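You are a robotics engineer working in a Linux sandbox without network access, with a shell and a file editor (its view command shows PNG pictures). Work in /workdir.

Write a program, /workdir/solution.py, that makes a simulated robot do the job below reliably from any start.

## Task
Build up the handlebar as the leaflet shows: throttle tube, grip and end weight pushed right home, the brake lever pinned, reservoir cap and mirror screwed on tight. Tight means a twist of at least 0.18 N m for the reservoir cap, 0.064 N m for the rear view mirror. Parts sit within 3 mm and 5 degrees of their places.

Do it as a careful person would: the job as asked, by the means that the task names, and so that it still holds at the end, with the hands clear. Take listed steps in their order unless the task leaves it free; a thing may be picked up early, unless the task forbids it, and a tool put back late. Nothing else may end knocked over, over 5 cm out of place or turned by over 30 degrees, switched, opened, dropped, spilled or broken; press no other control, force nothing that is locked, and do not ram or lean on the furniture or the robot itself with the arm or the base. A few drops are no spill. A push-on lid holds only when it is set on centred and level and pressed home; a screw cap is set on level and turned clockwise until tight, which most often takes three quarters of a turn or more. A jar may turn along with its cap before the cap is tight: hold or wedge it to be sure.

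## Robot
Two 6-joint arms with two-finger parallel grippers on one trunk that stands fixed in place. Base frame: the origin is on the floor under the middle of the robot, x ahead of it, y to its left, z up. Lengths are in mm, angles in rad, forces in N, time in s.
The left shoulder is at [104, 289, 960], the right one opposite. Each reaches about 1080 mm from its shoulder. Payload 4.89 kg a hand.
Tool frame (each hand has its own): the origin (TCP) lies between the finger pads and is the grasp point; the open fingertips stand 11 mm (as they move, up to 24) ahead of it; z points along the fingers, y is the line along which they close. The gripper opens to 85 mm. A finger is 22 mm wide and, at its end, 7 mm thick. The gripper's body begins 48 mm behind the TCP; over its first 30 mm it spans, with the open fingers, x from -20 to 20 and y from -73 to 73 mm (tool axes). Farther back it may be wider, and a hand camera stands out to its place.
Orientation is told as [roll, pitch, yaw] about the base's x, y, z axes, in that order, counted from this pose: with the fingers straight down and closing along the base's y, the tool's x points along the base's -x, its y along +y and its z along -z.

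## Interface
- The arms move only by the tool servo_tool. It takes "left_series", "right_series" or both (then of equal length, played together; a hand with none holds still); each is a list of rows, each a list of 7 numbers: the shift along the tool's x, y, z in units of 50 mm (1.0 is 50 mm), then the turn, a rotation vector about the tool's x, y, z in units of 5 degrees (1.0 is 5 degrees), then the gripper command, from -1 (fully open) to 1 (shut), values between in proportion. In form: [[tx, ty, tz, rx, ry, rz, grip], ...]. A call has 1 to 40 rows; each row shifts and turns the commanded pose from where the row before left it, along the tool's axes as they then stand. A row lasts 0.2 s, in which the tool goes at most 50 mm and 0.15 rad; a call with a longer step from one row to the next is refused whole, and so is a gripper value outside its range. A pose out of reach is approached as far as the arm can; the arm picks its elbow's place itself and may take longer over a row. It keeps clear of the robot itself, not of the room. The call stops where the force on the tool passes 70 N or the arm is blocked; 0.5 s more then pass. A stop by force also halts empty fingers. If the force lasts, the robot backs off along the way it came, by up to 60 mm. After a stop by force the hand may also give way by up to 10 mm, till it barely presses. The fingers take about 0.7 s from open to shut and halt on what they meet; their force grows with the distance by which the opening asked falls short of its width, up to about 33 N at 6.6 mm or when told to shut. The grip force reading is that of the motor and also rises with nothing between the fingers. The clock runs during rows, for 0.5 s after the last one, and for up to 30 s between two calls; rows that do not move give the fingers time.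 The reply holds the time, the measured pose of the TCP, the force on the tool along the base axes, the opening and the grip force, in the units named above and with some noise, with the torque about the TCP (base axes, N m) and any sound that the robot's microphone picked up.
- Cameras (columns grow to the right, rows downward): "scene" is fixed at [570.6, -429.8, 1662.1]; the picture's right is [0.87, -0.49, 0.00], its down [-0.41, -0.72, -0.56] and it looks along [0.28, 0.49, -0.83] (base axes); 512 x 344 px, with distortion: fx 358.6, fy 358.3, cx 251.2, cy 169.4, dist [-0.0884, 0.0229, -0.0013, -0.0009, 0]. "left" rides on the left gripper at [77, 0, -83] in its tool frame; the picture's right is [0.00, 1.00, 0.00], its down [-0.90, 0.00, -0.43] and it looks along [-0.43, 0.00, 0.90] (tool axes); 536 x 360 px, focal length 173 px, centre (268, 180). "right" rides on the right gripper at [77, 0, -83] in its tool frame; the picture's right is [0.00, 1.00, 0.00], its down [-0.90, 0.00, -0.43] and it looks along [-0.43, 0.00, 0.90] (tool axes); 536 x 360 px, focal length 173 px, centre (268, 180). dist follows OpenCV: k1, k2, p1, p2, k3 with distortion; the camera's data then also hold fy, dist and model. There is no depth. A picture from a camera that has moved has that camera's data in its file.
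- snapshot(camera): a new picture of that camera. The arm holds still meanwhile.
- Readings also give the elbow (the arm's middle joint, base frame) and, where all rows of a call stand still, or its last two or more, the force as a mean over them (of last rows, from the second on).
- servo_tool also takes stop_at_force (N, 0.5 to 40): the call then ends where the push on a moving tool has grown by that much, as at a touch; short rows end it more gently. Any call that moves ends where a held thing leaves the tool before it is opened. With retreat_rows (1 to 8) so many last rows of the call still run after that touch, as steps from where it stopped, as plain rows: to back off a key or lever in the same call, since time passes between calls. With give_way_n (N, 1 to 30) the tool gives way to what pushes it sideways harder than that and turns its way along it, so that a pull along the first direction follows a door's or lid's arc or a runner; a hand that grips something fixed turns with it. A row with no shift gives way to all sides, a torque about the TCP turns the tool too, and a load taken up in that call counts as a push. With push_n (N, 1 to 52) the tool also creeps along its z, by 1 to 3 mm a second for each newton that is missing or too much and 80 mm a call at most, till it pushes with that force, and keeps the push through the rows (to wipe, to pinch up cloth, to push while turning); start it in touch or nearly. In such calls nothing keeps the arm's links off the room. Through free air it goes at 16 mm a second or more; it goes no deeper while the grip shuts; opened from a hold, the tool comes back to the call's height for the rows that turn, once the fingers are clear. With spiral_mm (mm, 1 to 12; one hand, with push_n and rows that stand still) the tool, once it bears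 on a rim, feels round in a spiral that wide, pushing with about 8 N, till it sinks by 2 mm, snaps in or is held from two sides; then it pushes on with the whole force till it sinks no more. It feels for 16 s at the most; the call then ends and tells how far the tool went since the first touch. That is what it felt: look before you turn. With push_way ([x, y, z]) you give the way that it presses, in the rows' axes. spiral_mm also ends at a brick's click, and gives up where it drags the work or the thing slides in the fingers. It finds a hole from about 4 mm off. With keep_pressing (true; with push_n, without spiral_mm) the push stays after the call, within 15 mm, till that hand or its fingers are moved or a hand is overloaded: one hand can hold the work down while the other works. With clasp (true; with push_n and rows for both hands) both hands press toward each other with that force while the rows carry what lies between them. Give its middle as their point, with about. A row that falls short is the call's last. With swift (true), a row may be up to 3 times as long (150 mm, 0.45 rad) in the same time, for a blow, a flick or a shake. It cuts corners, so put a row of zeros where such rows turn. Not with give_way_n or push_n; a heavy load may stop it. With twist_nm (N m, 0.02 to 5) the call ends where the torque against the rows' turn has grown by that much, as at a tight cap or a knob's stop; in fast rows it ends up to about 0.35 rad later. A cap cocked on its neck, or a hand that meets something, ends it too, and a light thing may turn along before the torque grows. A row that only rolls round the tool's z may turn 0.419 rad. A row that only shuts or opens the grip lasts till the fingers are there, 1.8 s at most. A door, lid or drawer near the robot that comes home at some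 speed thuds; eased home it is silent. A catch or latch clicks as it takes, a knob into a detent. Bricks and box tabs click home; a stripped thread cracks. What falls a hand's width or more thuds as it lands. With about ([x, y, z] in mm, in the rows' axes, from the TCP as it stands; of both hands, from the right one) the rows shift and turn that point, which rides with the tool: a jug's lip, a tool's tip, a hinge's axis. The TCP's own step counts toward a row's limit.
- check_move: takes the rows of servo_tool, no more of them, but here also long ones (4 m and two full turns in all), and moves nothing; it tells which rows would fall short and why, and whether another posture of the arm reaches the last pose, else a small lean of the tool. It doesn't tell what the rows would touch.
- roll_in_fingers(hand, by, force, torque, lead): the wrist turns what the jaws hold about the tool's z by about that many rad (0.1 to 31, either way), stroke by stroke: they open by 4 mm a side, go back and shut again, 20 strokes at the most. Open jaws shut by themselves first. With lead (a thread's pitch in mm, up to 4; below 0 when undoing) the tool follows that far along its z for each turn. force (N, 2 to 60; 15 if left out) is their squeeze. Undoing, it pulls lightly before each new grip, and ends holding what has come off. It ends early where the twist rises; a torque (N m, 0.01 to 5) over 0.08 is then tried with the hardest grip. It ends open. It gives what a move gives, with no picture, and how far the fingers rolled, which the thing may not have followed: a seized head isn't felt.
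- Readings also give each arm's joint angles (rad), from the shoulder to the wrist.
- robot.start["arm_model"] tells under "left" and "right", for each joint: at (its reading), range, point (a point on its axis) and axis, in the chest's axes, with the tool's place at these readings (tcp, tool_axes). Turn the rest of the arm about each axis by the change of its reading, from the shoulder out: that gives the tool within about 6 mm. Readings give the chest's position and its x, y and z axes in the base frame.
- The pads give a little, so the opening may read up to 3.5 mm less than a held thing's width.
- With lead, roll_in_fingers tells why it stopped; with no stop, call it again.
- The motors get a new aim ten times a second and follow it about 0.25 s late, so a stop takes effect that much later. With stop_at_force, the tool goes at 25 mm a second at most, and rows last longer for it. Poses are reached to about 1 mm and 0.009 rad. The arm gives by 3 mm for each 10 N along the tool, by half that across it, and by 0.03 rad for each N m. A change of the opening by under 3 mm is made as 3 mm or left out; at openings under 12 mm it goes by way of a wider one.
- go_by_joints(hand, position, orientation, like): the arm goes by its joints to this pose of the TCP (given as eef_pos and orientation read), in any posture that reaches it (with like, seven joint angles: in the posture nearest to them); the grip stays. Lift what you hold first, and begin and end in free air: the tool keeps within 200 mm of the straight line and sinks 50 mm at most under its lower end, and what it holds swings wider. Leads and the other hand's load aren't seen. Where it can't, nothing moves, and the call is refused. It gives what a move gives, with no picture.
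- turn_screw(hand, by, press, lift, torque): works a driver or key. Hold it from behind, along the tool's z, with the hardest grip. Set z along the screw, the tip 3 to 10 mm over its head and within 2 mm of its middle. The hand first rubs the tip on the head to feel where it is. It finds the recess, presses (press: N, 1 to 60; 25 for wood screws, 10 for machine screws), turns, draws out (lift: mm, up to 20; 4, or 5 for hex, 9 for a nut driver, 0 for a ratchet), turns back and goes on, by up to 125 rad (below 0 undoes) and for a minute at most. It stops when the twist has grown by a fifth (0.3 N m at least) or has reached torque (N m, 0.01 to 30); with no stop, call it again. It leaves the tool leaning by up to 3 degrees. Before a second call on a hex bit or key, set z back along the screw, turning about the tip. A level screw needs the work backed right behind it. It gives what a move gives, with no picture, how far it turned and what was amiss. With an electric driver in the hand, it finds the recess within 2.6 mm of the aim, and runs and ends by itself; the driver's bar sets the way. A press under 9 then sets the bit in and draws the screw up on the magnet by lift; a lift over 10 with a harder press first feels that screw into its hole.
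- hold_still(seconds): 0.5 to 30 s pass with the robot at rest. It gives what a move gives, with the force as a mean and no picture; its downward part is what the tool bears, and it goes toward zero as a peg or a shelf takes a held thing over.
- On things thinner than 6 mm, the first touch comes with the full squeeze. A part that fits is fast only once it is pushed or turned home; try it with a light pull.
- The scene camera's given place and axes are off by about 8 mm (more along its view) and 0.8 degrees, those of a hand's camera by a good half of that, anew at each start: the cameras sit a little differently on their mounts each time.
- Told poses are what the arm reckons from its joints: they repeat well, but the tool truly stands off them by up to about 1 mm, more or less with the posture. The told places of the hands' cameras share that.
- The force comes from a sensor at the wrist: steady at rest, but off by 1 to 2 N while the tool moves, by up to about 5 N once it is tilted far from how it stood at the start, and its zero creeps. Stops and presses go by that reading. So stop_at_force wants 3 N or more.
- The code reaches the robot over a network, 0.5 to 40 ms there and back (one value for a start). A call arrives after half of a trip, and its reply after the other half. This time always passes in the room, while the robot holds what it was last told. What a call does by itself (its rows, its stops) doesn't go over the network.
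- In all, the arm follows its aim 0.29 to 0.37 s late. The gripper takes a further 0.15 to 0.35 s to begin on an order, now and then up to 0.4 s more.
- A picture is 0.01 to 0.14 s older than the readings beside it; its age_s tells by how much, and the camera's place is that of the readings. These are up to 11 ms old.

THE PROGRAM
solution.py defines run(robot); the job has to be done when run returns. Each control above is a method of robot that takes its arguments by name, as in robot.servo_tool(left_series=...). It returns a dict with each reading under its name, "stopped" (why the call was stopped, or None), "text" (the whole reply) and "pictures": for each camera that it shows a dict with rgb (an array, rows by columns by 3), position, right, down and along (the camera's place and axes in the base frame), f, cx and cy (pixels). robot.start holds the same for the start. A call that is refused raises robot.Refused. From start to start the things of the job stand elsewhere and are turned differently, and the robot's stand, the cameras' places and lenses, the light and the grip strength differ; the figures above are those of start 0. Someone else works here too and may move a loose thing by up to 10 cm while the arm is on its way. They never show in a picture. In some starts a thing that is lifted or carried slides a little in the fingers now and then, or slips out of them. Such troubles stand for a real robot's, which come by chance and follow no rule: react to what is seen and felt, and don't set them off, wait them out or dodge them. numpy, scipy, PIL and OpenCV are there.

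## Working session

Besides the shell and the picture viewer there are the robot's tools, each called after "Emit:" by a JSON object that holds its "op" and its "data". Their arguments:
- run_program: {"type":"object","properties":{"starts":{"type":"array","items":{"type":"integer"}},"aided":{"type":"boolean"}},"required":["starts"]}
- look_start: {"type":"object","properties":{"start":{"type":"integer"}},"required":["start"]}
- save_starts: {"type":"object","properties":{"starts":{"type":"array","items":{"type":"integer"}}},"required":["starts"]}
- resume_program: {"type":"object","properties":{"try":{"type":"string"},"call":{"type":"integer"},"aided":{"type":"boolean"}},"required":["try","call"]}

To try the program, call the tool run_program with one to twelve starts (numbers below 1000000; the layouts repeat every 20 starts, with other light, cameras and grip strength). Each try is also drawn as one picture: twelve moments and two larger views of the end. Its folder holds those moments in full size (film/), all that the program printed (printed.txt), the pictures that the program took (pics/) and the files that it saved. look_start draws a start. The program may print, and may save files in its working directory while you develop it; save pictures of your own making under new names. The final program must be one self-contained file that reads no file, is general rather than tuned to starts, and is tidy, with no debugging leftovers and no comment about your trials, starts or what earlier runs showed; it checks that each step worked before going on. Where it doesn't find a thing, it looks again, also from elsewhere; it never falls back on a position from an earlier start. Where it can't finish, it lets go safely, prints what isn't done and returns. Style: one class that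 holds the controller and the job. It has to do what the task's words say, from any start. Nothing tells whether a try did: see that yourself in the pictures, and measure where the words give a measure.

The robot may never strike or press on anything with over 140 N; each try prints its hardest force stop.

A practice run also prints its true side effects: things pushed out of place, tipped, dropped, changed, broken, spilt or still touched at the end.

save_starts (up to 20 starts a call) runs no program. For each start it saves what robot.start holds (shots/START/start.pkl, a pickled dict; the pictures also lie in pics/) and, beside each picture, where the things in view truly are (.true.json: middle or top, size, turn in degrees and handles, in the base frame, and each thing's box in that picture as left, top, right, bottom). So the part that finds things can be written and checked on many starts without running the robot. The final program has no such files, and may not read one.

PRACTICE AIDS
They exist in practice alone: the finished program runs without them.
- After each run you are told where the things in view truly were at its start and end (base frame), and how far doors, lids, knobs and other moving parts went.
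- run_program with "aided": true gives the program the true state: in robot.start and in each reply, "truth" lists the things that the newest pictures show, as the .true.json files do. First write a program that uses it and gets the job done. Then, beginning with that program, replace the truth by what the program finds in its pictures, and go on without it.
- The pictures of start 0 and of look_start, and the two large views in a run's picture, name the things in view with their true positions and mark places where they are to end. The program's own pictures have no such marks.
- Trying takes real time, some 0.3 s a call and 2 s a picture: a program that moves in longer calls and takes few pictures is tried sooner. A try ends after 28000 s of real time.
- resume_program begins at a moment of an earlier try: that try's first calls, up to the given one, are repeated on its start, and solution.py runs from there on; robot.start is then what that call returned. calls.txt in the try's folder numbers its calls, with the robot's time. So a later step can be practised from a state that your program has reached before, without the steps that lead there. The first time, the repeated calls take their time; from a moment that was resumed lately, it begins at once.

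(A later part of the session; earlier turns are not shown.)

```bash
cd /workdir && cat src/a_geo.py src/b_shapes.py src/c_parts.py
```

```text
"""Builds up a motorcycle handlebar with two arms and their hand cameras.

Lengths are in mm and poses are 4 x 4 matrices. Every thing is a list of convex solids, which serve
to find it in pictures, to tell what hides it and to keep the hands clear of it.
"""
from collections import namedtuple
from contextlib import contextmanager, suppress
from functools import lru_cache
from itertools import islice, product
from types import SimpleNamespace

import cv2
import numpy as np
from scipy.ndimage import gaussian_filter1d
from scipy.spatial import ConvexHull
from scipy.spatial.transform import Rotation

X, Y, Z = np.eye(3)
Solid = namedtuple("Solid", "points planes ends sides colour middle reach")


def unit(vector):
    return np.asarray(vector, float) / np.linalg.norm(vector)


def shift(*offset):
    pose = np.eye(4)
    pose[:3, 3] = np.hstack(offset)
    return pose


def frame(origin, z, x):
    """The pose at origin with this z axis and its x axis as near to x as can be."""
    z = unit(z)
    x = unit(x - z * np.dot(x, z))
    pose = shift(origin)
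    pose[:3, :3] = np.column_stack([x, np.cross(z, x), z])
    return pose


def inverse(pose):
    return np.linalg.inv(pose)


def carry(pose, points):
    return np.asarray(points, float) @ pose[:3, :3].T + pose[:3, 3]


def angle(a, b):
    return np.degrees(np.arccos(np.clip(unit(a) @ unit(b), -1, 1)))


def turn_of(pose):
    """A pose's rotation vector in degrees."""
    return Rotation.from_matrix(pose[:3, :3]).as_rotvec(degrees=True)


def twist(turn, about=(0, 0, 0)):
    """The turn by a rotation vector in degrees."""
    pose = np.eye(4)
    pose[:3, :3] = cv2.Rodrigues(np.radians(turn, dtype=float))[0]
    pose[:3, 3] = about - pose[:3, :3] @ about
    return pose


def swing(old, new):
    """The least rotation vector that turns the one direction into the other."""
    axis = np.cross(old, new)
    return axis / (np.linalg.norm(axis) + 1e-12) * angle(old, new)


def solid(points, colour=None):
    """The convex hull of points. An edge is its two ends and the planes of the faces that meet in it."""
    points = np.asarray(points, float)
    hull = ConvexHull(points)
    faces, corners = np.nonzero(hull.neighbors > np.arange(hull.nsimplex)[:, None])
    ends = points[hull.simplices[faces[:, None], (corners[:, None] + (1, 2)) % 3]]
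    sides = hull.equations[np.column_stack([faces, hull.neighbors[faces, corners]])]
    bent = np.abs(sides[:, 0] - sides[:, 1]).max(1) > 1e-4
    middle = (points.min(0) + points.max(0)) / 2
    return Solid(points[hull.vertices], np.unique(hull.equations.round(4), axis=0), ends[bent], sides[bent], colour,
                 middle, np.linalg.norm(points - middle, axis=1).max())


def block(xs, ys, zs, colour=None):
    return solid(list(product(xs, ys, zs)), colour)


def ring(middle, axis, radius, count=32):
    across = unit(np.cross(axis, X if abs(unit(axis)[0]) < 0.9 else Y))
    turns = np.arange(count)[:, None] * 2 * np.pi / count
    return middle + radius * (np.cos(turns) * across + np.sin(turns) * np.cross(unit(axis), across))


def rod(start, end, radius, colour=None, count=32):
    axis = np.subtract(end, start)
    return solid(np.vstack([ring(start, axis, radius, count), ring(end, axis, radius, count)]), colour)


def capsule(start, end, radius, colour=None):
    ways = np.array([unit(way) for way in product((-1, 0, 1), repeat=3) if any(way)]) * radius
    return solid(np.vstack([start + ways, end + ways]), colour)


def turned(colour, *profile):
    """A solid of revolution about z, from pairs of height and radius."""
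    return solid(np.vstack([ring(Z * height, Z, radius) for height, radius in profile]), colour)


def rounded(corners, radius, axis, ends, colour=None):
    """A slab along an axis whose outline runs round circles at these corners."""
    return solid(np.vstack([ring(corner + axis * end, axis, radius, 24) for corner in corners for end in ends]), colour)


def distance(piece, points):
    """How far points (in the solid's frame) lie outside a solid at the least; below 0 inside."""
    return (points @ piece.planes[:, :3].T + piece.planes[:, 3]).max(-1)


def gap_to(pose, shape, points):
    """The least distance of some points from a shape at a pose."""
    local = carry(inverse(pose), points)
    return min(distance(piece, local).min() for piece in shape)


def entry(piece, eye, ways):
    """How far sight lines from eye (unit vectors, in the solid's frame) run till they meet a solid."""
    lengths = np.full(len(ways), np.inf)
    along = np.maximum(ways @ (piece.middle - eye), 0)
    near = np.sum((piece.middle - eye) ** 2) - along ** 2 < piece.reach ** 2
    if near.any():
        slope = ways[near] @ piece.planes[:, :3].T
        cut = -(piece.planes[:, :3] @ eye + piece.planes[:, 3]) / np.where(slope == 0, 1e-9, slope)
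        first, last = np.where(slope < 0, cut, 0).max(1), np.where(slope >= 0, cut, np.inf).min(1)
        lengths[near] = np.where(first < last, first, np.inf)
    return lengths


def sight(eye, ways, scenery, colours=None):
    """How far one sees along these lines; 0 where one would look for a colour against that same colour."""
    lengths = np.full(len(ways), 1e4)
    for pose, shape in scenery:
        local_eye, local_ways = carry(inverse(pose), eye), ways @ pose[:3, :3]
        for piece in shape:
            met = entry(piece, local_eye, local_ways)
            if colours is not None and piece.colour:
                met[np.isfinite(met) & (colours == piece.colour)] = 0
            lengths = np.minimum(lengths, met)
    return lengths


def hidden(eye, points, scenery, colours=None):
    lengths = np.linalg.norm(points - eye, axis=1)
    return sight(eye, (points - eye) / lengths[:, None], scenery, colours) < lengths - 4


def fill(shape, spacing, depth=np.inf):
    """Points spread through the solids of a shape, down to this depth under their surface."""
    clouds = []
    for piece in shape:
        gap = max(spacing, piece.reach / 12)
        lines = [np.linspace(low, high, int((high - low) / gap) + 2)
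                 for low, high in zip(piece.points.min(0), piece.points.max(0))]
        grid = np.stack(np.meshgrid(*lines), -1).reshape(-1, 3)
        outside = distance(piece, grid)
        clouds += [grid[(outside < 0.01) & (outside > -depth)], piece.points[::len(piece.points) // 24 + 1]]
    return np.vstack(clouds)


def silhouette(piece, eye, gap):
    """Points on a solid's outline as seen from eye, gap rad apart, and the outward normals there."""
    facing = piece.sides[..., :3] @ eye + piece.sides[..., 3] > 0
    starts, ends = piece.ends[facing[:, 0] != facing[:, 1]].transpose(1, 0, 2)
    normals = np.cross(starts - eye, ends - starts)
    lengths = np.linalg.norm(normals, axis=1) + 1e-9
    normals *= (np.sign(((starts - piece.middle) * normals).sum(1)) / lengths)[:, None]
    marks = np.r_[0, np.cumsum(lengths / (((starts + ends) / 2 - eye) ** 2).sum(1))]
    gap = max(gap, marks[-1] / 300)
    spots = np.interp(np.arange(gap / 2, marks[-1], gap), marks, np.arange(len(marks)))
    edge = spots.astype(int)
    return starts[edge] + (ends - starts)[edge] * (spots - edge)[:, None], normals[edge]



def sample(image, pixels):
    """An image's values at an array of pixel places."""
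    places = pixels.reshape(-1, 2).astype(np.float32)
    grid = np.resize(places, (len(places) // 1024 + 1, 1024, 2))
    values = cv2.remap(image, grid, None, cv2.INTER_LINEAR, borderMode=cv2.BORDER_REPLICATE)
    return values.reshape(-1, *image.shape[2:])[:len(places)].reshape(pixels.shape[:-1] + image.shape[2:])

# The robot. A hand's solids are given in its tool frame.
HANDS = ("left", "right")
OTHER = {"left": "right", "right": "left"}
SIDE = {"left": 1, "right": -1}
DOWN = frame((0, 0, 0), -Z, -X)
UPPER_ARM, FOREARM, ARM_OFFSET, KNUCKLE, WRIST, ARM_RADIUS = 425, 392, 134, 100, 242, 60
CAMERA = frame((77, 0, -83), (-0.4308, 0, 0.9024), Y)


def fingertip(opening):
    """How far the fingertips stand ahead of the TCP."""
    return np.sqrt(57.15 ** 2 - (opening / 2 - 5.2) ** 2) - 33.15


@lru_cache(maxsize=None)
def hand_shape(opening):
    gap, tip = opening / 2, fingertip(opening)
    crank = np.radians(39.2 - 46 * opening / 85)
    elbow = (30.6 + 31.7 * np.cos(crank), -84 + 31.7 * np.sin(crank))

    def link(side, half, radius, *joints):
        return rounded([np.array([0, side * y, z]) for y, z in joints], radius, X, (-half, half), "black")

    pieces = []
    for side in (-1, 1):
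        pieces += [block((-11, 11), (side * gap, side * (gap + 7.5)), (tip - 38, tip), "black"),
                   block((-7, 7), (side * (gap + 4), side * (gap + 11)), (tip - 42, tip - 5), "black"),
                   link(side, 13.5, 6, (gap + 7.7, tip - 44.5), (gap + 25.7, tip - 51)),
                   link(side, 19.5, 6, (13.2, -78), (gap + 7.7, tip - 44.5)),
                   link(side, 13.5, 7, (gap + 25.7, tip - 51), elbow, (30.6, -84))]
    palm = solid([*product((-19, 19), (-20, 20), (-49,)), *product((-26, 26), (-42, 42), (-78, -104))], "black")
    return pieces + [palm, rod(Z * -102, Z * -200, 39, count=12), block((-58, -30), (-19, 19), (-118, -80)),
                     block((36, 96), (-15, 15), (-116, -81))]


@lru_cache(maxsize=None)
def hand_points(opening):
    return fill(hand_shape(opening), 7, depth=4)


# The jig has its origin on the board under the bar, which points to -y; the board has it in the middle of its top.
# A part has its origin at its leading end, and its z points back along the way that it goes on.
BAR = Z * 80
PIVOT = np.array([40, 50.3, 80])
RESERVOIR = np.array([43.8, 110.2, 0])
BOSS = np.array([0, 74, 0])
LEVER_LINE = [np.array([x, y, 0]) for x, y in ((6.5, -10), (12.4, -23.4), (21.6, -59.5), (20, -109.6), (26, -143.2))]
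SHAPES = {
    "board": [block((-165, 165), (-360, 360), (-14, 0), "wood")],
    "holders": [rod((125, -110, 0), (125, -110, 23.3), 7.7, "brown", 12), rod((125, 290, 0), (125, 290, 27.5), 13.5, "brown", 12),
                block((-128, -102), (-120, -106), (0, 7), "brown"), block((-128, -102), (-79, -73), (0, 17), "brown"),
                *(block((-116, -74), (y - 3, y + 3), (0, 23), "brown") for y in (187, 264)),
                *(block((-113, -77), (y - 3, y + 3), (0, 22), "brown") for y in (-298, -217)),
                *(block((82, 132), (y - 3, y + 3), (0, 11.5), "brown") for y in (-267, -177))],
    "bench": [block((-215, 700), (-1000, 1000), (-100, -14))],
    "leaflet": [solid([*product((-96, 96), (-210, 210), (0,)), (0, -210, 265), (0, 210, 265)], "white")],
    "jig": [rounded([np.array([x, y, 0]) for x in (-40, 70) for y in (-32, 162)], 8.2, Z, (0.7, 9.1), "blue"),
            block((-16.3, 16.3), (136.5, 165.5), (9, 96), "blue"),
            rod(BAR + Y * -117.8, BAR + Y * 167, 11, "steel"),
            rod(BAR + Y * 11, BAR + Y * 42.7, 21, "black"),
            block((-6.4, 6.4), (19.5, 33.7), (100, 106), "red"),
            block((-25, -19), (20.5, 33), (74.5, 84), "yellow"),
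            rod(BAR + Y * 63, BAR + Y * 85, 16.5, "black"),
            rod(BOSS + Z * 90, BOSS + Z * 113, 9, "black"),
            block((25.6, 53), (23.8, 62), (71, 75.3), "black"),
            block((25.8, 53), (37.2, 62.4), (84.6, 89.4), "black"),
            block((10, 44), (63, 83), (72, 88), "black"),
            rod((40, 62, 80), (40, 128, 80), 11.2, "black"),
            rod(RESERVOIR + Z * 88, RESERVOIR + Z * 116.2, 21.2, "white")],
    "tube": [turned("white", (5.5, 13), (125, 13)), turned("white", (0, 17), (5.5, 17))],
    "grip": [turned("black", (4, 17.5), (118.3, 17.5)), turned("black", (0, 21.3), (4, 21.3))],
    "weight": [turned("red", (34, 14.8), (56, 14.8), (60, 12)), turned("steel", (0.5, 7.2), (2.5, 8.5), (34, 8.5))],
    "lever": [*(rounded(ends, 5.65, Z, (-4.1, 4.1), "steel") for ends in zip(LEVER_LINE, LEVER_LINE[1:])),
              block((-11, 11), (-11, 11), (-4.1, 4.1), "steel"), capsule(LEVER_LINE[-1], LEVER_LINE[-1], 8.5, "steel")],
    "pin": [turned("yellow", (21, 6.1), (31.7, 6.1)), turned("yellow", (0, 2), (0.6, 2.6), (21, 2.6))],
    "diaphragm": [turned("black", (9, 19.7), (11.6, 19.7)), turned("black", (0, 15), (2, 17), (9, 17))],
    "plate": [turned("yellow", (8, 18.8), (11.2, 18.8)), turned("yellow", (0, 12), (8, 12))],
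    "cap": [turned("black", (0.5, 23.5), (2.5, 25), (16.5, 25), (17.6, 24))],
    "mirror": [rounded([np.array([0, y, z]) for y in (-19, 29) for z in (128.6, 137)], 23.8, X, (-7.8, 7.8), "black"),
               turned("black", (30, 4), (85, 4)), rod((0, 0, 85), (0, 4, 106), 4, "black"),
               turned("steel", (0, 4.5), (11, 4.5)), turned("steel", (11, 7), (30, 7))],
}

# Colours as logarithms against the board's wood: red over green, blue over green, and the range of green.
COLOURS = {"wood": (0, 0, -0.7, 0.3), "bench": (-0.38, 0.15, -0.9, 0.2), "blue": (-0.36, 0.5, -1.5, -0.05),
           "steel": (-0.15, 0.29, -0.6, 0.8), "black": (-0.11, 0.27, -3, -0.6), "white": (-0.12, 0.2, -0.3, 0.9),
           "red": (0.95, 0.12, -1.9, -0.2), "yellow": (0, -0.72, -0.9, 0.65), "brown": (0.2, -0.27, -2.4, -0.3)}


def colour_maps(rgb, wood):
    """How well each pixel fits each colour, from 0 to 1, given how the board's wood looks in this picture."""
    seen = np.log(rgb + np.float32(20))
    misfits = {}
    for name, (red, blue, darkest, brightest) in COLOURS.items():
        green = np.clip(np.arange(256), wood[1] * np.exp(darkest), wood[1] * np.exp(brightest))
        shades = np.minimum(green[:, None] * wood / wood[1] * np.exp([red, 0, blue]), 255)
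        off = seen - np.log(shades + 20).astype(np.float32)[rgb[..., 1].astype(int)]
        spread = np.hypot((0.06, 0.09), np.multiply((red, blue), 0.17)).astype(np.float32)
        misfits[name] = np.sum(((off[..., ::2] - off[..., 1:2]) / spread) ** 2, -1) + (off[..., 1] / 0.2) ** 2
    least = np.minimum(np.min(list(misfits.values()), 0), 12)
    return {name: 1 / (1 + np.maximum(misfit - least, 0) ** 2 / 9) for name, misfit in misfits.items()}


@lru_cache(maxsize=None)
def cloud(name):
    return fill(SHAPES[name], 6)


@lru_cache(maxsize=None)
def squashed_grip(width):
    """The rubber grip's solids when fingers that close along its y press it oval."""
    return [solid(piece.points * (1, min(width / 33.3, 1), 1), piece.colour) for piece in SHAPES["grip"]]


@lru_cache(maxsize=None)
def mounted(name):
    """A part's solids at its place, in the jig's frame."""
    return [solid(carry(PARTS[name].home, piece.points), piece.colour) for piece in SHAPES[name]]


def lowest(name, pose):
    return min(carry(pose, piece.points)[:, 2].min() for piece in SHAPES[name])


@lru_cache(maxsize=None)
def landmarks(name):
    """The middle of a thing's first solid and, by colour, points inside it (weight above 0) and round it (below 0)."""
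    shape = [piece for piece in SHAPES[name] if piece.colour]
    size = np.ptp(cloud(name), axis=0).max()
    skin = 5 + size / 40
    points = np.random.default_rng(0).uniform(cloud(name).min(0) - 2 * skin, cloud(name).max(0) + 2 * skin, (40000, 3))
    gaps = np.array([distance(piece, points) for piece in shape])
    marks = {piece.colour: [] for piece in shape}
    for piece, gap in zip(shape, gaps):
        count = round(60 * piece.reach / sum(other.reach for other in shape))
        for chosen, weight in ((gap < 0, 1 / 60), ((gaps.min(0) > skin / 2) & (gap < skin * 1.5), -1 / 60)):
            marks[piece.colour] += [(*point, weight) for point in points[chosen][:count]]
    return shape[0].middle, {colour: np.array(rows) for colour, rows in marks.items()}


# pose: the tool's, in the part's frame. opening, squeeze, width: the fingers before, as told and as read in the hold.
Grasp = namedtuple("Grasp", "cost pose opening squeeze width")


def grasps(spot, down, alongs, fingers, insets, leans, cost=0, edge=10):
    """Grasps whose pads close on spot, each of the insets behind their ends, with the hand leaning either way.

    The more it leans and the larger edge is, the nearer to the pads' lower corner the spot comes.
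    """
    return [Grasp(cost + abs(lean) / 2 + 15 * first + 10 * second, frame(spot, down, along) @ twist(Y * lean)
                  @ shift(np.clip(edge * np.sin(np.radians(lean)), -7.3, 7.3), 0, inset - fingertip(fingers[2])), *fingers)
            for (first, along), (second, inset) in product(enumerate(alongs), enumerate(insets))
            for lean in sorted({*leans, *np.negative(leans)})]


# home: its place on the jig. ready: where it waits to go in, from home. short: how far from home it may be let go.
# holder: its place on the board. pace: mm a row when it is carried. watch: the way from which the other hand looks on.
Part = namedtuple("Part", "home ready short holder pace watch grasps")
BLADE = unit(LEVER_LINE[1] - LEVER_LINE[2])
PARTS = {
    "tube": Part(frame((0, 10, 80), -Y, Z), Y * -143, 0, frame((-95, -195.5, 28), -Y, Z), 25, (-1, 0.4, 0.6),
                 grasps(Z * 65, -X, (-Z, Z), (44, 0, 26), (14, 10), (0, 20, 35))),
    "grip": Part(frame((0, 3.7, 80), -Y, Z), Y * -134, 85, frame((-95, 289.5, 32), -Y, Z), 15, (0, 0.3, 1),
                 grasps(Z * 60, -X, (-Z, Z), (50, 26.3, 27), (29,), (0, 8, 15))
                 + grasps(Z * 60, -X, (-Z, Z), (50, 26.3, 27), (23,), (0, 15), 80)),
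    "weight": Part(frame((0, -84.6, 80), -Y, Z), Y * -49, 0, frame((-115, -66, 22), -Y, Z), 25, (-1, 0.4, 0.6),
                   grasps(Z * 46, -X, (-Z, Z), (46, 0, 30), (11,), (0, 20, 35))),
    "lever": Part(shift(PIVOT), np.array([2, -30, 12]), 0, shift(95, -166, 16), 25, (-0.3, 0.8, 0.8),
                  grasps((18.2, -46, 0), -Z, (BLADE, -BLADE), (26, 0, 11), (9, 3), (0, 15, 30, 45))),
    "pin": Part(shift(PIVOT - Z * 11), Z * 32, 11, None, 25, None,
                grasps(Z * 27, -Z, (X,), (22, 0, 13), (5,), (0, 20, 35))
                + grasps(Z * 26, -X, (Z, -Z), (22, 0, 13), (3.6,), (0, 15, 25, 35, 45, 52), edge=30)),
    "diaphragm": Part(shift(RESERVOIR + Z * 107), Z * 27, 8, None, 25, None,
                      grasps(Z * 6, -Z, (X,), (0, 10.5, 11), (3,), (0, 8, 15))),
    "plate": Part(shift(RESERVOIR + Z * 111.5), Z * 25, 6, None, 25, None,
                  grasps(Z * 9.5, -Z, (X,), (50, 0, 38), (4.5, 3), (0, 12, 25))),
    "cap": Part(shift(RESERVOIR + Z * 107.5), Z * 28, 4.5, None, 25, None,
                grasps(Z * 10, -Z, (X,), (63, 0, 50), (5.5,), (0, 12, 25))),
    "mirror": Part(shift(BOSS + Z * 102), Z * 24, 4, shift(125, 290, 1), 25, None,
                   grasps(Z * 128, -Z, (Y, -Y), (40, 0, 16), (17,), (0, 10, 20, 30))),
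}
# The push with which a part is fed in, and how far from home it must then be at the most.
ENTRY = {"tube": (6, 115), "weight": (6, 22), "pin": (4, 13.5), "diaphragm": (12, 5.5), "plate": (4, 8.5), "cap": (4, 7),
         "mirror": (4, 7)}
# Grasps that serve only to move a part to a better place.
MAKESHIFT = {"grip": [grasp for along, cost in ((57, 20), (30, 60), (90, 60))
                      for grasp in grasps(Z * along, -X, (-Z, Z), (46, 23, 25), (12, 6), (0, 25), cost)],
             "pin": grasps(Z * 26, -X, (Z, -Z), (17, 0, 13), (2.4,), (0, 15, 25, 35), 50, 30)
             + grasps(Z * 15.8, -X, (Y, -Y), (41, 0, 32), (3.6,), (0, 15, 25, 30), 60, 30)
             + grasps(Z * 11, -X, (Z, -Z), (15, 0, 6), (2.4,), (15, 25, 32), 80, 30),
             "mirror": [grasp for side in (-X, X) for grasp in grasps(Z * 70, side, (Z, -Z), (24, 0, 8), (4,), (30, 45))]}
# Grasps for a part that sits on the bar and has to be pushed on.
PUSHING = {"grip": grasps(Z * 57, -X, (-Z, Z), (50, 0, 33), (15,), (0, 15))}
ROUND = {"tube", "grip", "weight", "pin", "diaphragm", "plate", "cap"}
SLID, SCREWED = {"tube", "grip", "weight"}, {"cap", "mirror"}
# The rubber grip goes on only while it is round: it then lies on the lower of two fingers that barely touch it.
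GENTLE, EASED = 29.5, 32.6

# How far a pose is likely to be off before a fit: three shifts, then three turns in degrees.
FLAT, ASKEW = (10, 10, 0.7, 0.3, 0.3, 15), (10, 10, 5, 10, 10, 15)
FIRM, HELD = (0.7, 0.7, 0.7, 0.5, 0.7, 0.5), (6, 1.5, 6, 2, 8, 3)
ON_BAR, IN_JAWS, IN_BORE = (2, 6, 2, 3, 3, 3), (3, 6, 0.1, 0.3, 0.2, 3), (0.5, 0.5, 6, 0.5, 0.5, 6)
STEADY, DRIFT = (2, 2, 1, 0.1, 0.1, 1), (2, 2, 1.5, 0.15, 0.15, 0.15)
# How a thing may rest: its turn from upright, the height over the board's top that bears it, the yaws to try.
BENCH, BENCH_EDGE = -14, -215
LEVELS = (0, BENCH, 9)
UPRIGHT, LYING = np.eye(4), twist(X * 90)
UPSIDE_DOWN = [(twist(X * 180), level, 1, FLAT) for level in LEVELS]
DISC_RESTS = [*((UPRIGHT, level, 1, FLAT) for level in LEVELS),
              *((twist(X * lean), level, 12, ASKEW) for lean in (20, 50) for level in (0, BENCH))]
RESTS = {"mirror": [(UPRIGHT, 1, 24, (10, 10, 2, 2, 2, 15)),
                    *((twist(Y * lean), level, 48, ASKEW) for lean in (90, -90) for level in (0, BENCH))],
         **{name: [(LYING, level, 36, ASKEW) for level in LEVELS] for name in ("tube", "grip", "weight")},
         "lever": [(UPRIGHT, 8, 90, FLAT),
                   *((turn, level, 90, ASKEW) for turn in (UPRIGHT, twist(Y * 180)) for level in (0, BENCH))],
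         "cap": DISC_RESTS, "diaphragm": DISC_RESTS + UPSIDE_DOWN, "plate": DISC_RESTS + UPSIDE_DOWN,
         "pin": [*((UPRIGHT, level, 1, FLAT) for level in LEVELS),
                 *((LYING, level, 18, (10, 10, 0.7, 1.5, 1.5, 15)) for level in LEVELS)]}
FOUND, SURE = 0.33, 0.5


def placed(name, pose, slack=ASKEW, hand=None):
    """A thing at a pose, in the base frame or, once it has a hand, in that hand's tool frame."""
    return SimpleNamespace(name=name, pose=pose, middle=cloud(name).mean(0), hand=hand, slack=slack)


def turns(name, pose):
    """The poses in which a part looks as it does in this one."""
    if name not in ROUND:
        return [pose]
    level = frame(pose[:3, 3], pose[:3, 2], Z if abs(pose[2, 2]) < 0.97 else X)
    return [level @ twist(Z * roll) for roll in range(0, 360, 10)]


STANDOFF, LIFT = 55, Z * 40
SIDESTEPS = ((0, 0), (-60, 0), (-150, 0), (50, 0), (0, 50), (0, -50))
```

```bash
cd /workdir && cat src/d_motion.py src/f_plan.py
```

```text
class Handlebar:
    """The controller and the job. A step that goes wrong raises RuntimeError and is tried anew."""

    def __init__(self, robot):
        self.robot = robot
        self.reply = dict(robot.start)
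        self.lens = robot.start["pictures"]["left"]
        self.shoulders = {hand: carry(shift(robot.start["chest position"]), robot.start["arm_model"][hand]["point"][0])
                          for hand in HANDS}
        self.opening = {hand: 85 for hand in HANDS}
        self.mounts = {hand: SimpleNamespace(pose=CAMERA, middle=np.zeros(3), hand=hand) for hand in HANDS}
        self.wood = {}
        self.things = {}
        self.grasp = {hand: None for hand in HANDS}
        self.reserved = {hand: [] for hand in HANDS}
        self.done, self.tight = set(), set()
        self.origin = None

    # ---- Readings and plain moves

    def tool(self, hand):
        pose = shift(self.reply[hand + "_eef_pos"])
        pose[:3, :3] = Rotation.from_euler("xyz", self.reply[hand + "_orientation"]).as_matrix()
        return pose @ DOWN

    def width(self, hand):
        return self.reply[hand + "_grip_width"]

    def force(self, hand):
        return np.array(self.reply[hand + "_contact_force"])

    def load(self, hand):
        return next((thing for thing in self.things.values() if thing.hand == hand), None)

    def where(self, thing, view=None):
        """A thing's pose in the base frame, now or when a view was taken. A held thing keeps its pose in the hand."""
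        if thing.hand is None:
            return self.home(thing.name) if getattr(thing, "name", None) in self.done else thing.pose
        return (view.tools[thing.hand] if view else self.tool(thing.hand)) @ thing.pose

    def follow(self, hand, poses, **options):
        """Sends the tool through these poses, one a row, and tells why it stopped short, if it did."""
        grip = float(np.clip(1 - 2 * self.opening[hand] / 85, -1, 1))
        steps = [inverse(old) @ new for old, new in zip([self.tool(hand), *poses], poses)]
        rows = [[*map(float, step[:3, 3] / 50), *map(float, turn_of(step) / 5), grip] for step in steps]
        for first in range(0, len(rows), 40):
            self.reply.update(self.robot.servo_tool(**{hand + "_series": rows[first:first + 40]}, **options))
            if self.reply["stopped"]:
                break
        return self.reply["stopped"]

    def set_fingers(self, hand, opening):
        """Waits till the fingers are at an opening or press on something; if they stall nearly shut, they get a run-up."""
        for order in (opening, opening, opening or 12, opening, opening):
            self.opening[hand] = order
            self.follow(hand, [self.tool(hand)] * 2)
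            there = opening > 0 and abs(self.width(hand) - opening) < 1.5
            if order == opening and (there or self.reply[hand + "_finger_force"] > 1):
                return

    def slide(self, hand, goal, step=10, **options):
        """Moves straight to a pose and tells whether something stopped the tool on the way."""
        poses = self.line(hand, self.tool(hand), goal, step)
        return bool(self.follow(hand, poses + poses[-1:], **options))

    # ---- Reach and clearance

    def posture(self, hand, tool):
        """For a tool pose: the reach to spare (below 0 if there is none), the wrist's roll and the arm's joints."""
        shoulder, offset, axis = self.shoulders[hand], -SIDE[hand] * ARM_OFFSET, tool[:3, 2]
        wrist = tool[:3, 3] - WRIST * axis
        x, y, _ = wrist - shoulder
        heading = np.arctan2(y, x) - np.arcsin(offset / max(np.hypot(x, y), ARM_OFFSET))
        aside = np.array([-np.sin(heading), np.cos(heading), 0])
        bend = np.cross(axis, aside)
        knuckle = wrist - KNUCKLE * unit(bend)
        line = knuckle - offset * aside - shoulder
        span = np.linalg.norm(line)
        along = (span + (UPPER_ARM ** 2 - FOREARM ** 2) / span) / 2
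        rise = np.sqrt(max(UPPER_ARM ** 2 - along ** 2, 0))
        elbow = shoulder + (along * line + rise * np.cross(line, aside)) / span
        roll = np.degrees(np.arctan2(bend @ tool[:3, 1], -bend @ tool[:3, 0]))
        spare = min(UPPER_ARM + FOREARM - 6 - span, span - 260, 4 * (170 - abs(roll)),
                    300 * (np.linalg.norm(bend) - 0.3), 300 * (0.15 - axis[2]))
        joints = [tool[:3, 3] - 185 * axis, wrist - 15 * axis, knuckle - 10 * unit(bend),
                  shoulder + line - 0.15 * offset * aside, elbow, elbow + offset * aside]
        return spare, roll, np.array(joints)

    def spare(self, hand, tools):
        return min(self.posture(hand, tool)[0] for tool in tools)

    def arm(self, hand, tool, opening):
        """An arm's solids in groups, each with the pose that it is given in."""
        joints = self.posture(hand, tool)[2]
        links = [capsule(start, end, ARM_RADIUS - 8) for start, end in zip(joints, joints[1:])]
        return [(tool, hand_shape(round(opening))), (np.eye(4), links)]

    def obstacles(self, hand, ignore=()):
        other = OTHER[hand]
        groups = [(self.where(thing), SHAPES[name]) for name, thing in self.things.items()
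                  if thing.hand != hand and name not in ignore]
        if other not in ignore:
            for tool in [self.tool(other), *self.reserved[other]]:
                groups += self.arm(other, tool, self.width(other))
        return groups

    def clearance(self, hand, tools, opening, obstacles, load=None):
        """The least gap, up to 40 mm, between obstacles and the arm, with a load if given, at these tool poses."""
        points = hand_points(round(opening))
        if load:
            points = np.vstack([points, carry(load.pose, cloud(load.name))])
        clouds = np.array([carry(tool, points) for tool in tools])
        hubs, reach = clouds.mean(1), np.linalg.norm(points - points.mean(0), axis=1).max()
        joints = np.array([self.posture(hand, tool)[2] for tool in tools])
        links = np.linspace(joints[:, :-1], joints[:, 1:], 7).reshape(-1, 3)
        least = 40
        for pose, shape in obstacles:
            local = inverse(pose)
            local_hubs, local_links = carry(local, hubs), carry(local, links)
            for piece in shape:
                near = np.linalg.norm(local_links - piece.middle, axis=1) < piece.reach + ARM_RADIUS + least
                least = distance(piece, local_links[near]).min(initial=least + ARM_RADIUS) - ARM_RADIUS
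                spots = clouds[distance(piece, local_hubs) < reach + least].reshape(-1, 3)
                near = np.sum((spots - carry(pose, piece.middle)) ** 2, 1) < (piece.reach + max(least, 0)) ** 2
                least = distance(piece, carry(local, spots[near])).min(initial=least)
        return least

    # ---- Moves through free air

    def line(self, hand, start, end, step):
        """Poses on the straight way between two, with the wrist rolling the way round that its range allows."""
        tilt = swing(start[:3, 2], end[:3, 2])
        roll = turn_of(inverse(twist(tilt) @ start) @ end)[2]
        roll += 360 * round((self.posture(hand, end)[1] - self.posture(hand, start)[1] - roll) / 360)
        way, origin = end[:3, 3] - start[:3, 3], start[:3, 3]
        count = int(max(np.linalg.norm(way) / step, np.hypot(np.linalg.norm(tilt), roll) / min(8, 1 + step / 3))) + 1
        return [shift(way * part) @ twist(tilt * part, origin) @ start @ twist(Z * roll * part)
                for part in np.arange(1, count + 1) / count]

    def route(self, hand, goal):
        """The corners of a clear way to a pose: straight, or up, across and down."""
        start, obstacles, load = self.tool(hand), self.obstacles(hand), self.load(hand)
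        least = min(self.clearance(hand, [pose], self.width(hand), obstacles, load) for pose in (start, goal)) - 1
        limit = min(0, self.spare(hand, [start]) - 1)

        def clear(corners, gap):
            poses = [pose for old, new in zip(corners, corners[1:]) for pose in self.line(hand, old, new, 25)]
            return self.spare(hand, poses) > limit and self.clearance(hand, poses, self.width(hand), obstacles, load) >= gap

        def over(pose, level):
            return [shift(x, y, level - pose[2, 3]) @ pose for x, y in SIDESTEPS if x >= 0 or pose[0, 3] + x > 550]

        for margin in sorted({min(gap, least) for gap in (15, 3)}, reverse=True):
            if clear([start, goal], margin):
                return [start, goal]
            for level in max(start[2, 3], goal[2, 3]) + np.array([0, 30, 70, 120, 180, 250]):
                ups = islice((up for up in over(start, level) if clear([start, up], margin)), 3)
                downs = islice((down for down in over(goal, level) if clear([down, goal], margin)), 3)
                for up, down in product(ups, downs):
                    way = (down - up)[:3, 3]
                    for turned_at in ([], [shift(way) @ up], [shift(-way) @ down]):
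                        if clear([up, *turned_at, down], 12):
                            return [start, up, *turned_at, down, goal]
        return None

    def go(self, hand, goal, way=None):
        way = way or self.route(hand, goal)
        if way is None:
            raise RuntimeError(f"the {hand} hand has no clear way")
        load = self.load(hand)
        step = PARTS[load.name].pace if load else 45
        poses = [pose for old, new in zip(way, way[1:]) for pose in self.line(hand, old, new, step)]
        stopped = self.follow(hand, poses + poses[-1:] * 2)
        if not stopped and 2 < np.linalg.norm((self.tool(hand) - goal)[:3, 3]) < 20:
            stopped = self.slide(hand, goal)
        if stopped or np.linalg.norm((self.tool(hand) - goal)[:3, 3]) > 5:
            raise RuntimeError(f"the {hand} hand did not get where it was sent ({stopped})")

    def park(self, hand):
        rest = shift(500, SIDE[hand] * 480, 1100) @ DOWN
        if np.linalg.norm((self.tool(hand) - rest)[:3, 3]) > 10:
            self.go(hand, rest)

    # ---- Choosing hands and grasps

    def stations(self, name, hand, grasp, pose, away, tilt=None):
        """Ways to stand at a part, the cheapest first: the tool at the part, backed off, and with the part moved away.

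        tilt is the lean from the vertical that the tool must have, if it must have one.
        """
        found = []
        for turn in turns(name, pose):
            tool = turn @ grasp.pose
            off = abs(angle(tool[:3, 2], -Z) - (tilt or 0))
            if off < (75 if tilt is None else 5):
                tools = [tool, tool @ shift(Z * -STANDOFF), shift(away) @ tool]
                if self.spare(hand, tools[::2]) > 0:
                    cost = 0.6 * off + abs(self.posture(hand, tool)[1]) / 12 + 2 * max(25 - self.spare(hand, tools), 0)
                    found.append((cost, tools))
        return sorted(found, key=lambda station: station[0])

    def roomiest(self, name, hand, grasp, stations, least=0.6):
        """Of some stations, the cheapest that leaves the arm the least gap, where little room counts as a cost."""
        best = (np.inf, None)
        ground = [(self.things[floor].pose, SHAPES[floor]) for floor in ("board", "bench")]
        others = self.obstacles(hand, (name, "board", "bench", OTHER[hand]))
        for cost, (tool, backed, away) in stations:
            if cost >= best[0]:
                break
            legs = [([tool, *self.line(hand, tool, backed, 12)], grasp.opening),
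                    ([tool, *self.line(hand, tool, away, 25)], grasp.width)]
            below = min(self.clearance(hand, poses[:1], opening, ground) for poses, opening in legs)
            if below > least - 1.2:
                gap = min(self.clearance(hand, poses, opening, others) for poses, opening in legs)
                cost += 8 * max(5 - gap, 0) + 2 * max(3 - below, 0) + 100 * max(least - below, 0)
                if gap > least and cost < best[0]:
                    best = (cost, tool)
        return best

    def plan(self, name, stops, options=None):
        """The hand and the grasp that best serve a part at each of some stops, and the tool's pose at the first."""
        choices, best = [], (np.inf, None)
        for hand, grasp in product(HANDS, options or PARTS[name].grasps):
            stations = [self.stations(name, hand, grasp, *stop) for stop in stops]
            if all(stations):
                choices.append((grasp.cost + sum(found[0][0] for found in stations), hand, grasp, stations))
        for least, hand, grasp, stations in sorted(choices, key=lambda choice: choice[0]):
            if least >= best[0]:
                break
            cost, tools = grasp.cost, []
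            for found in stations:
                more, tool = self.roomiest(name, hand, grasp, found) if cost < best[0] else (np.inf, None)
                cost += more
                tools.append(tool)
            if cost < best[0]:
                best = (cost, SimpleNamespace(hand=hand, grasp=grasp, tool=tools[0]))
        return best[1]

    def home(self, name):
        return self.things["jig"].pose @ PARTS[name].home

    def home_stop(self, name):
        part, jig = PARTS[name], self.things["jig"].pose
        away = jig[:3, :3] @ part.ready - self.home(name)[:3, 2] * part.short
        return self.home(name) @ shift(Z * part.short), away, 70 if name == "grip" else None

    def resting_places(self, name):
        """Free places on the board from which a part can be taken to the jig, its holder first."""
        board, holder = self.things["board"].pose, PARTS[name].holder
        spots = sorted((board @ shift(-115, y, 0) for y in range(-160, 260, 30)), key=lambda spot: abs(spot[1, 3]))
        rests = {"pin": [LYING, twist(Z * 180) @ LYING], "mirror": [], "tube": [], "grip": [], "weight": []}.get(name, [UPRIGHT])
        places = [(spot @ shift(Z * -lowest(name, rest)) @ rest, 25, "") for spot in spots for rest in rests]
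        for pose, room, own in [(board @ holder, 0, "holders")] + places if holder is not None else places:
            points, others = carry(pose, cloud(name)), self.obstacles("left", (name, own, "board", "bench", "right"))
            free = all(gap_to(at, shape, points) > room for at, shape in others)
            if free and self.plan(name, [(pose, LIFT), self.home_stop(name)]):
                yield pose
```

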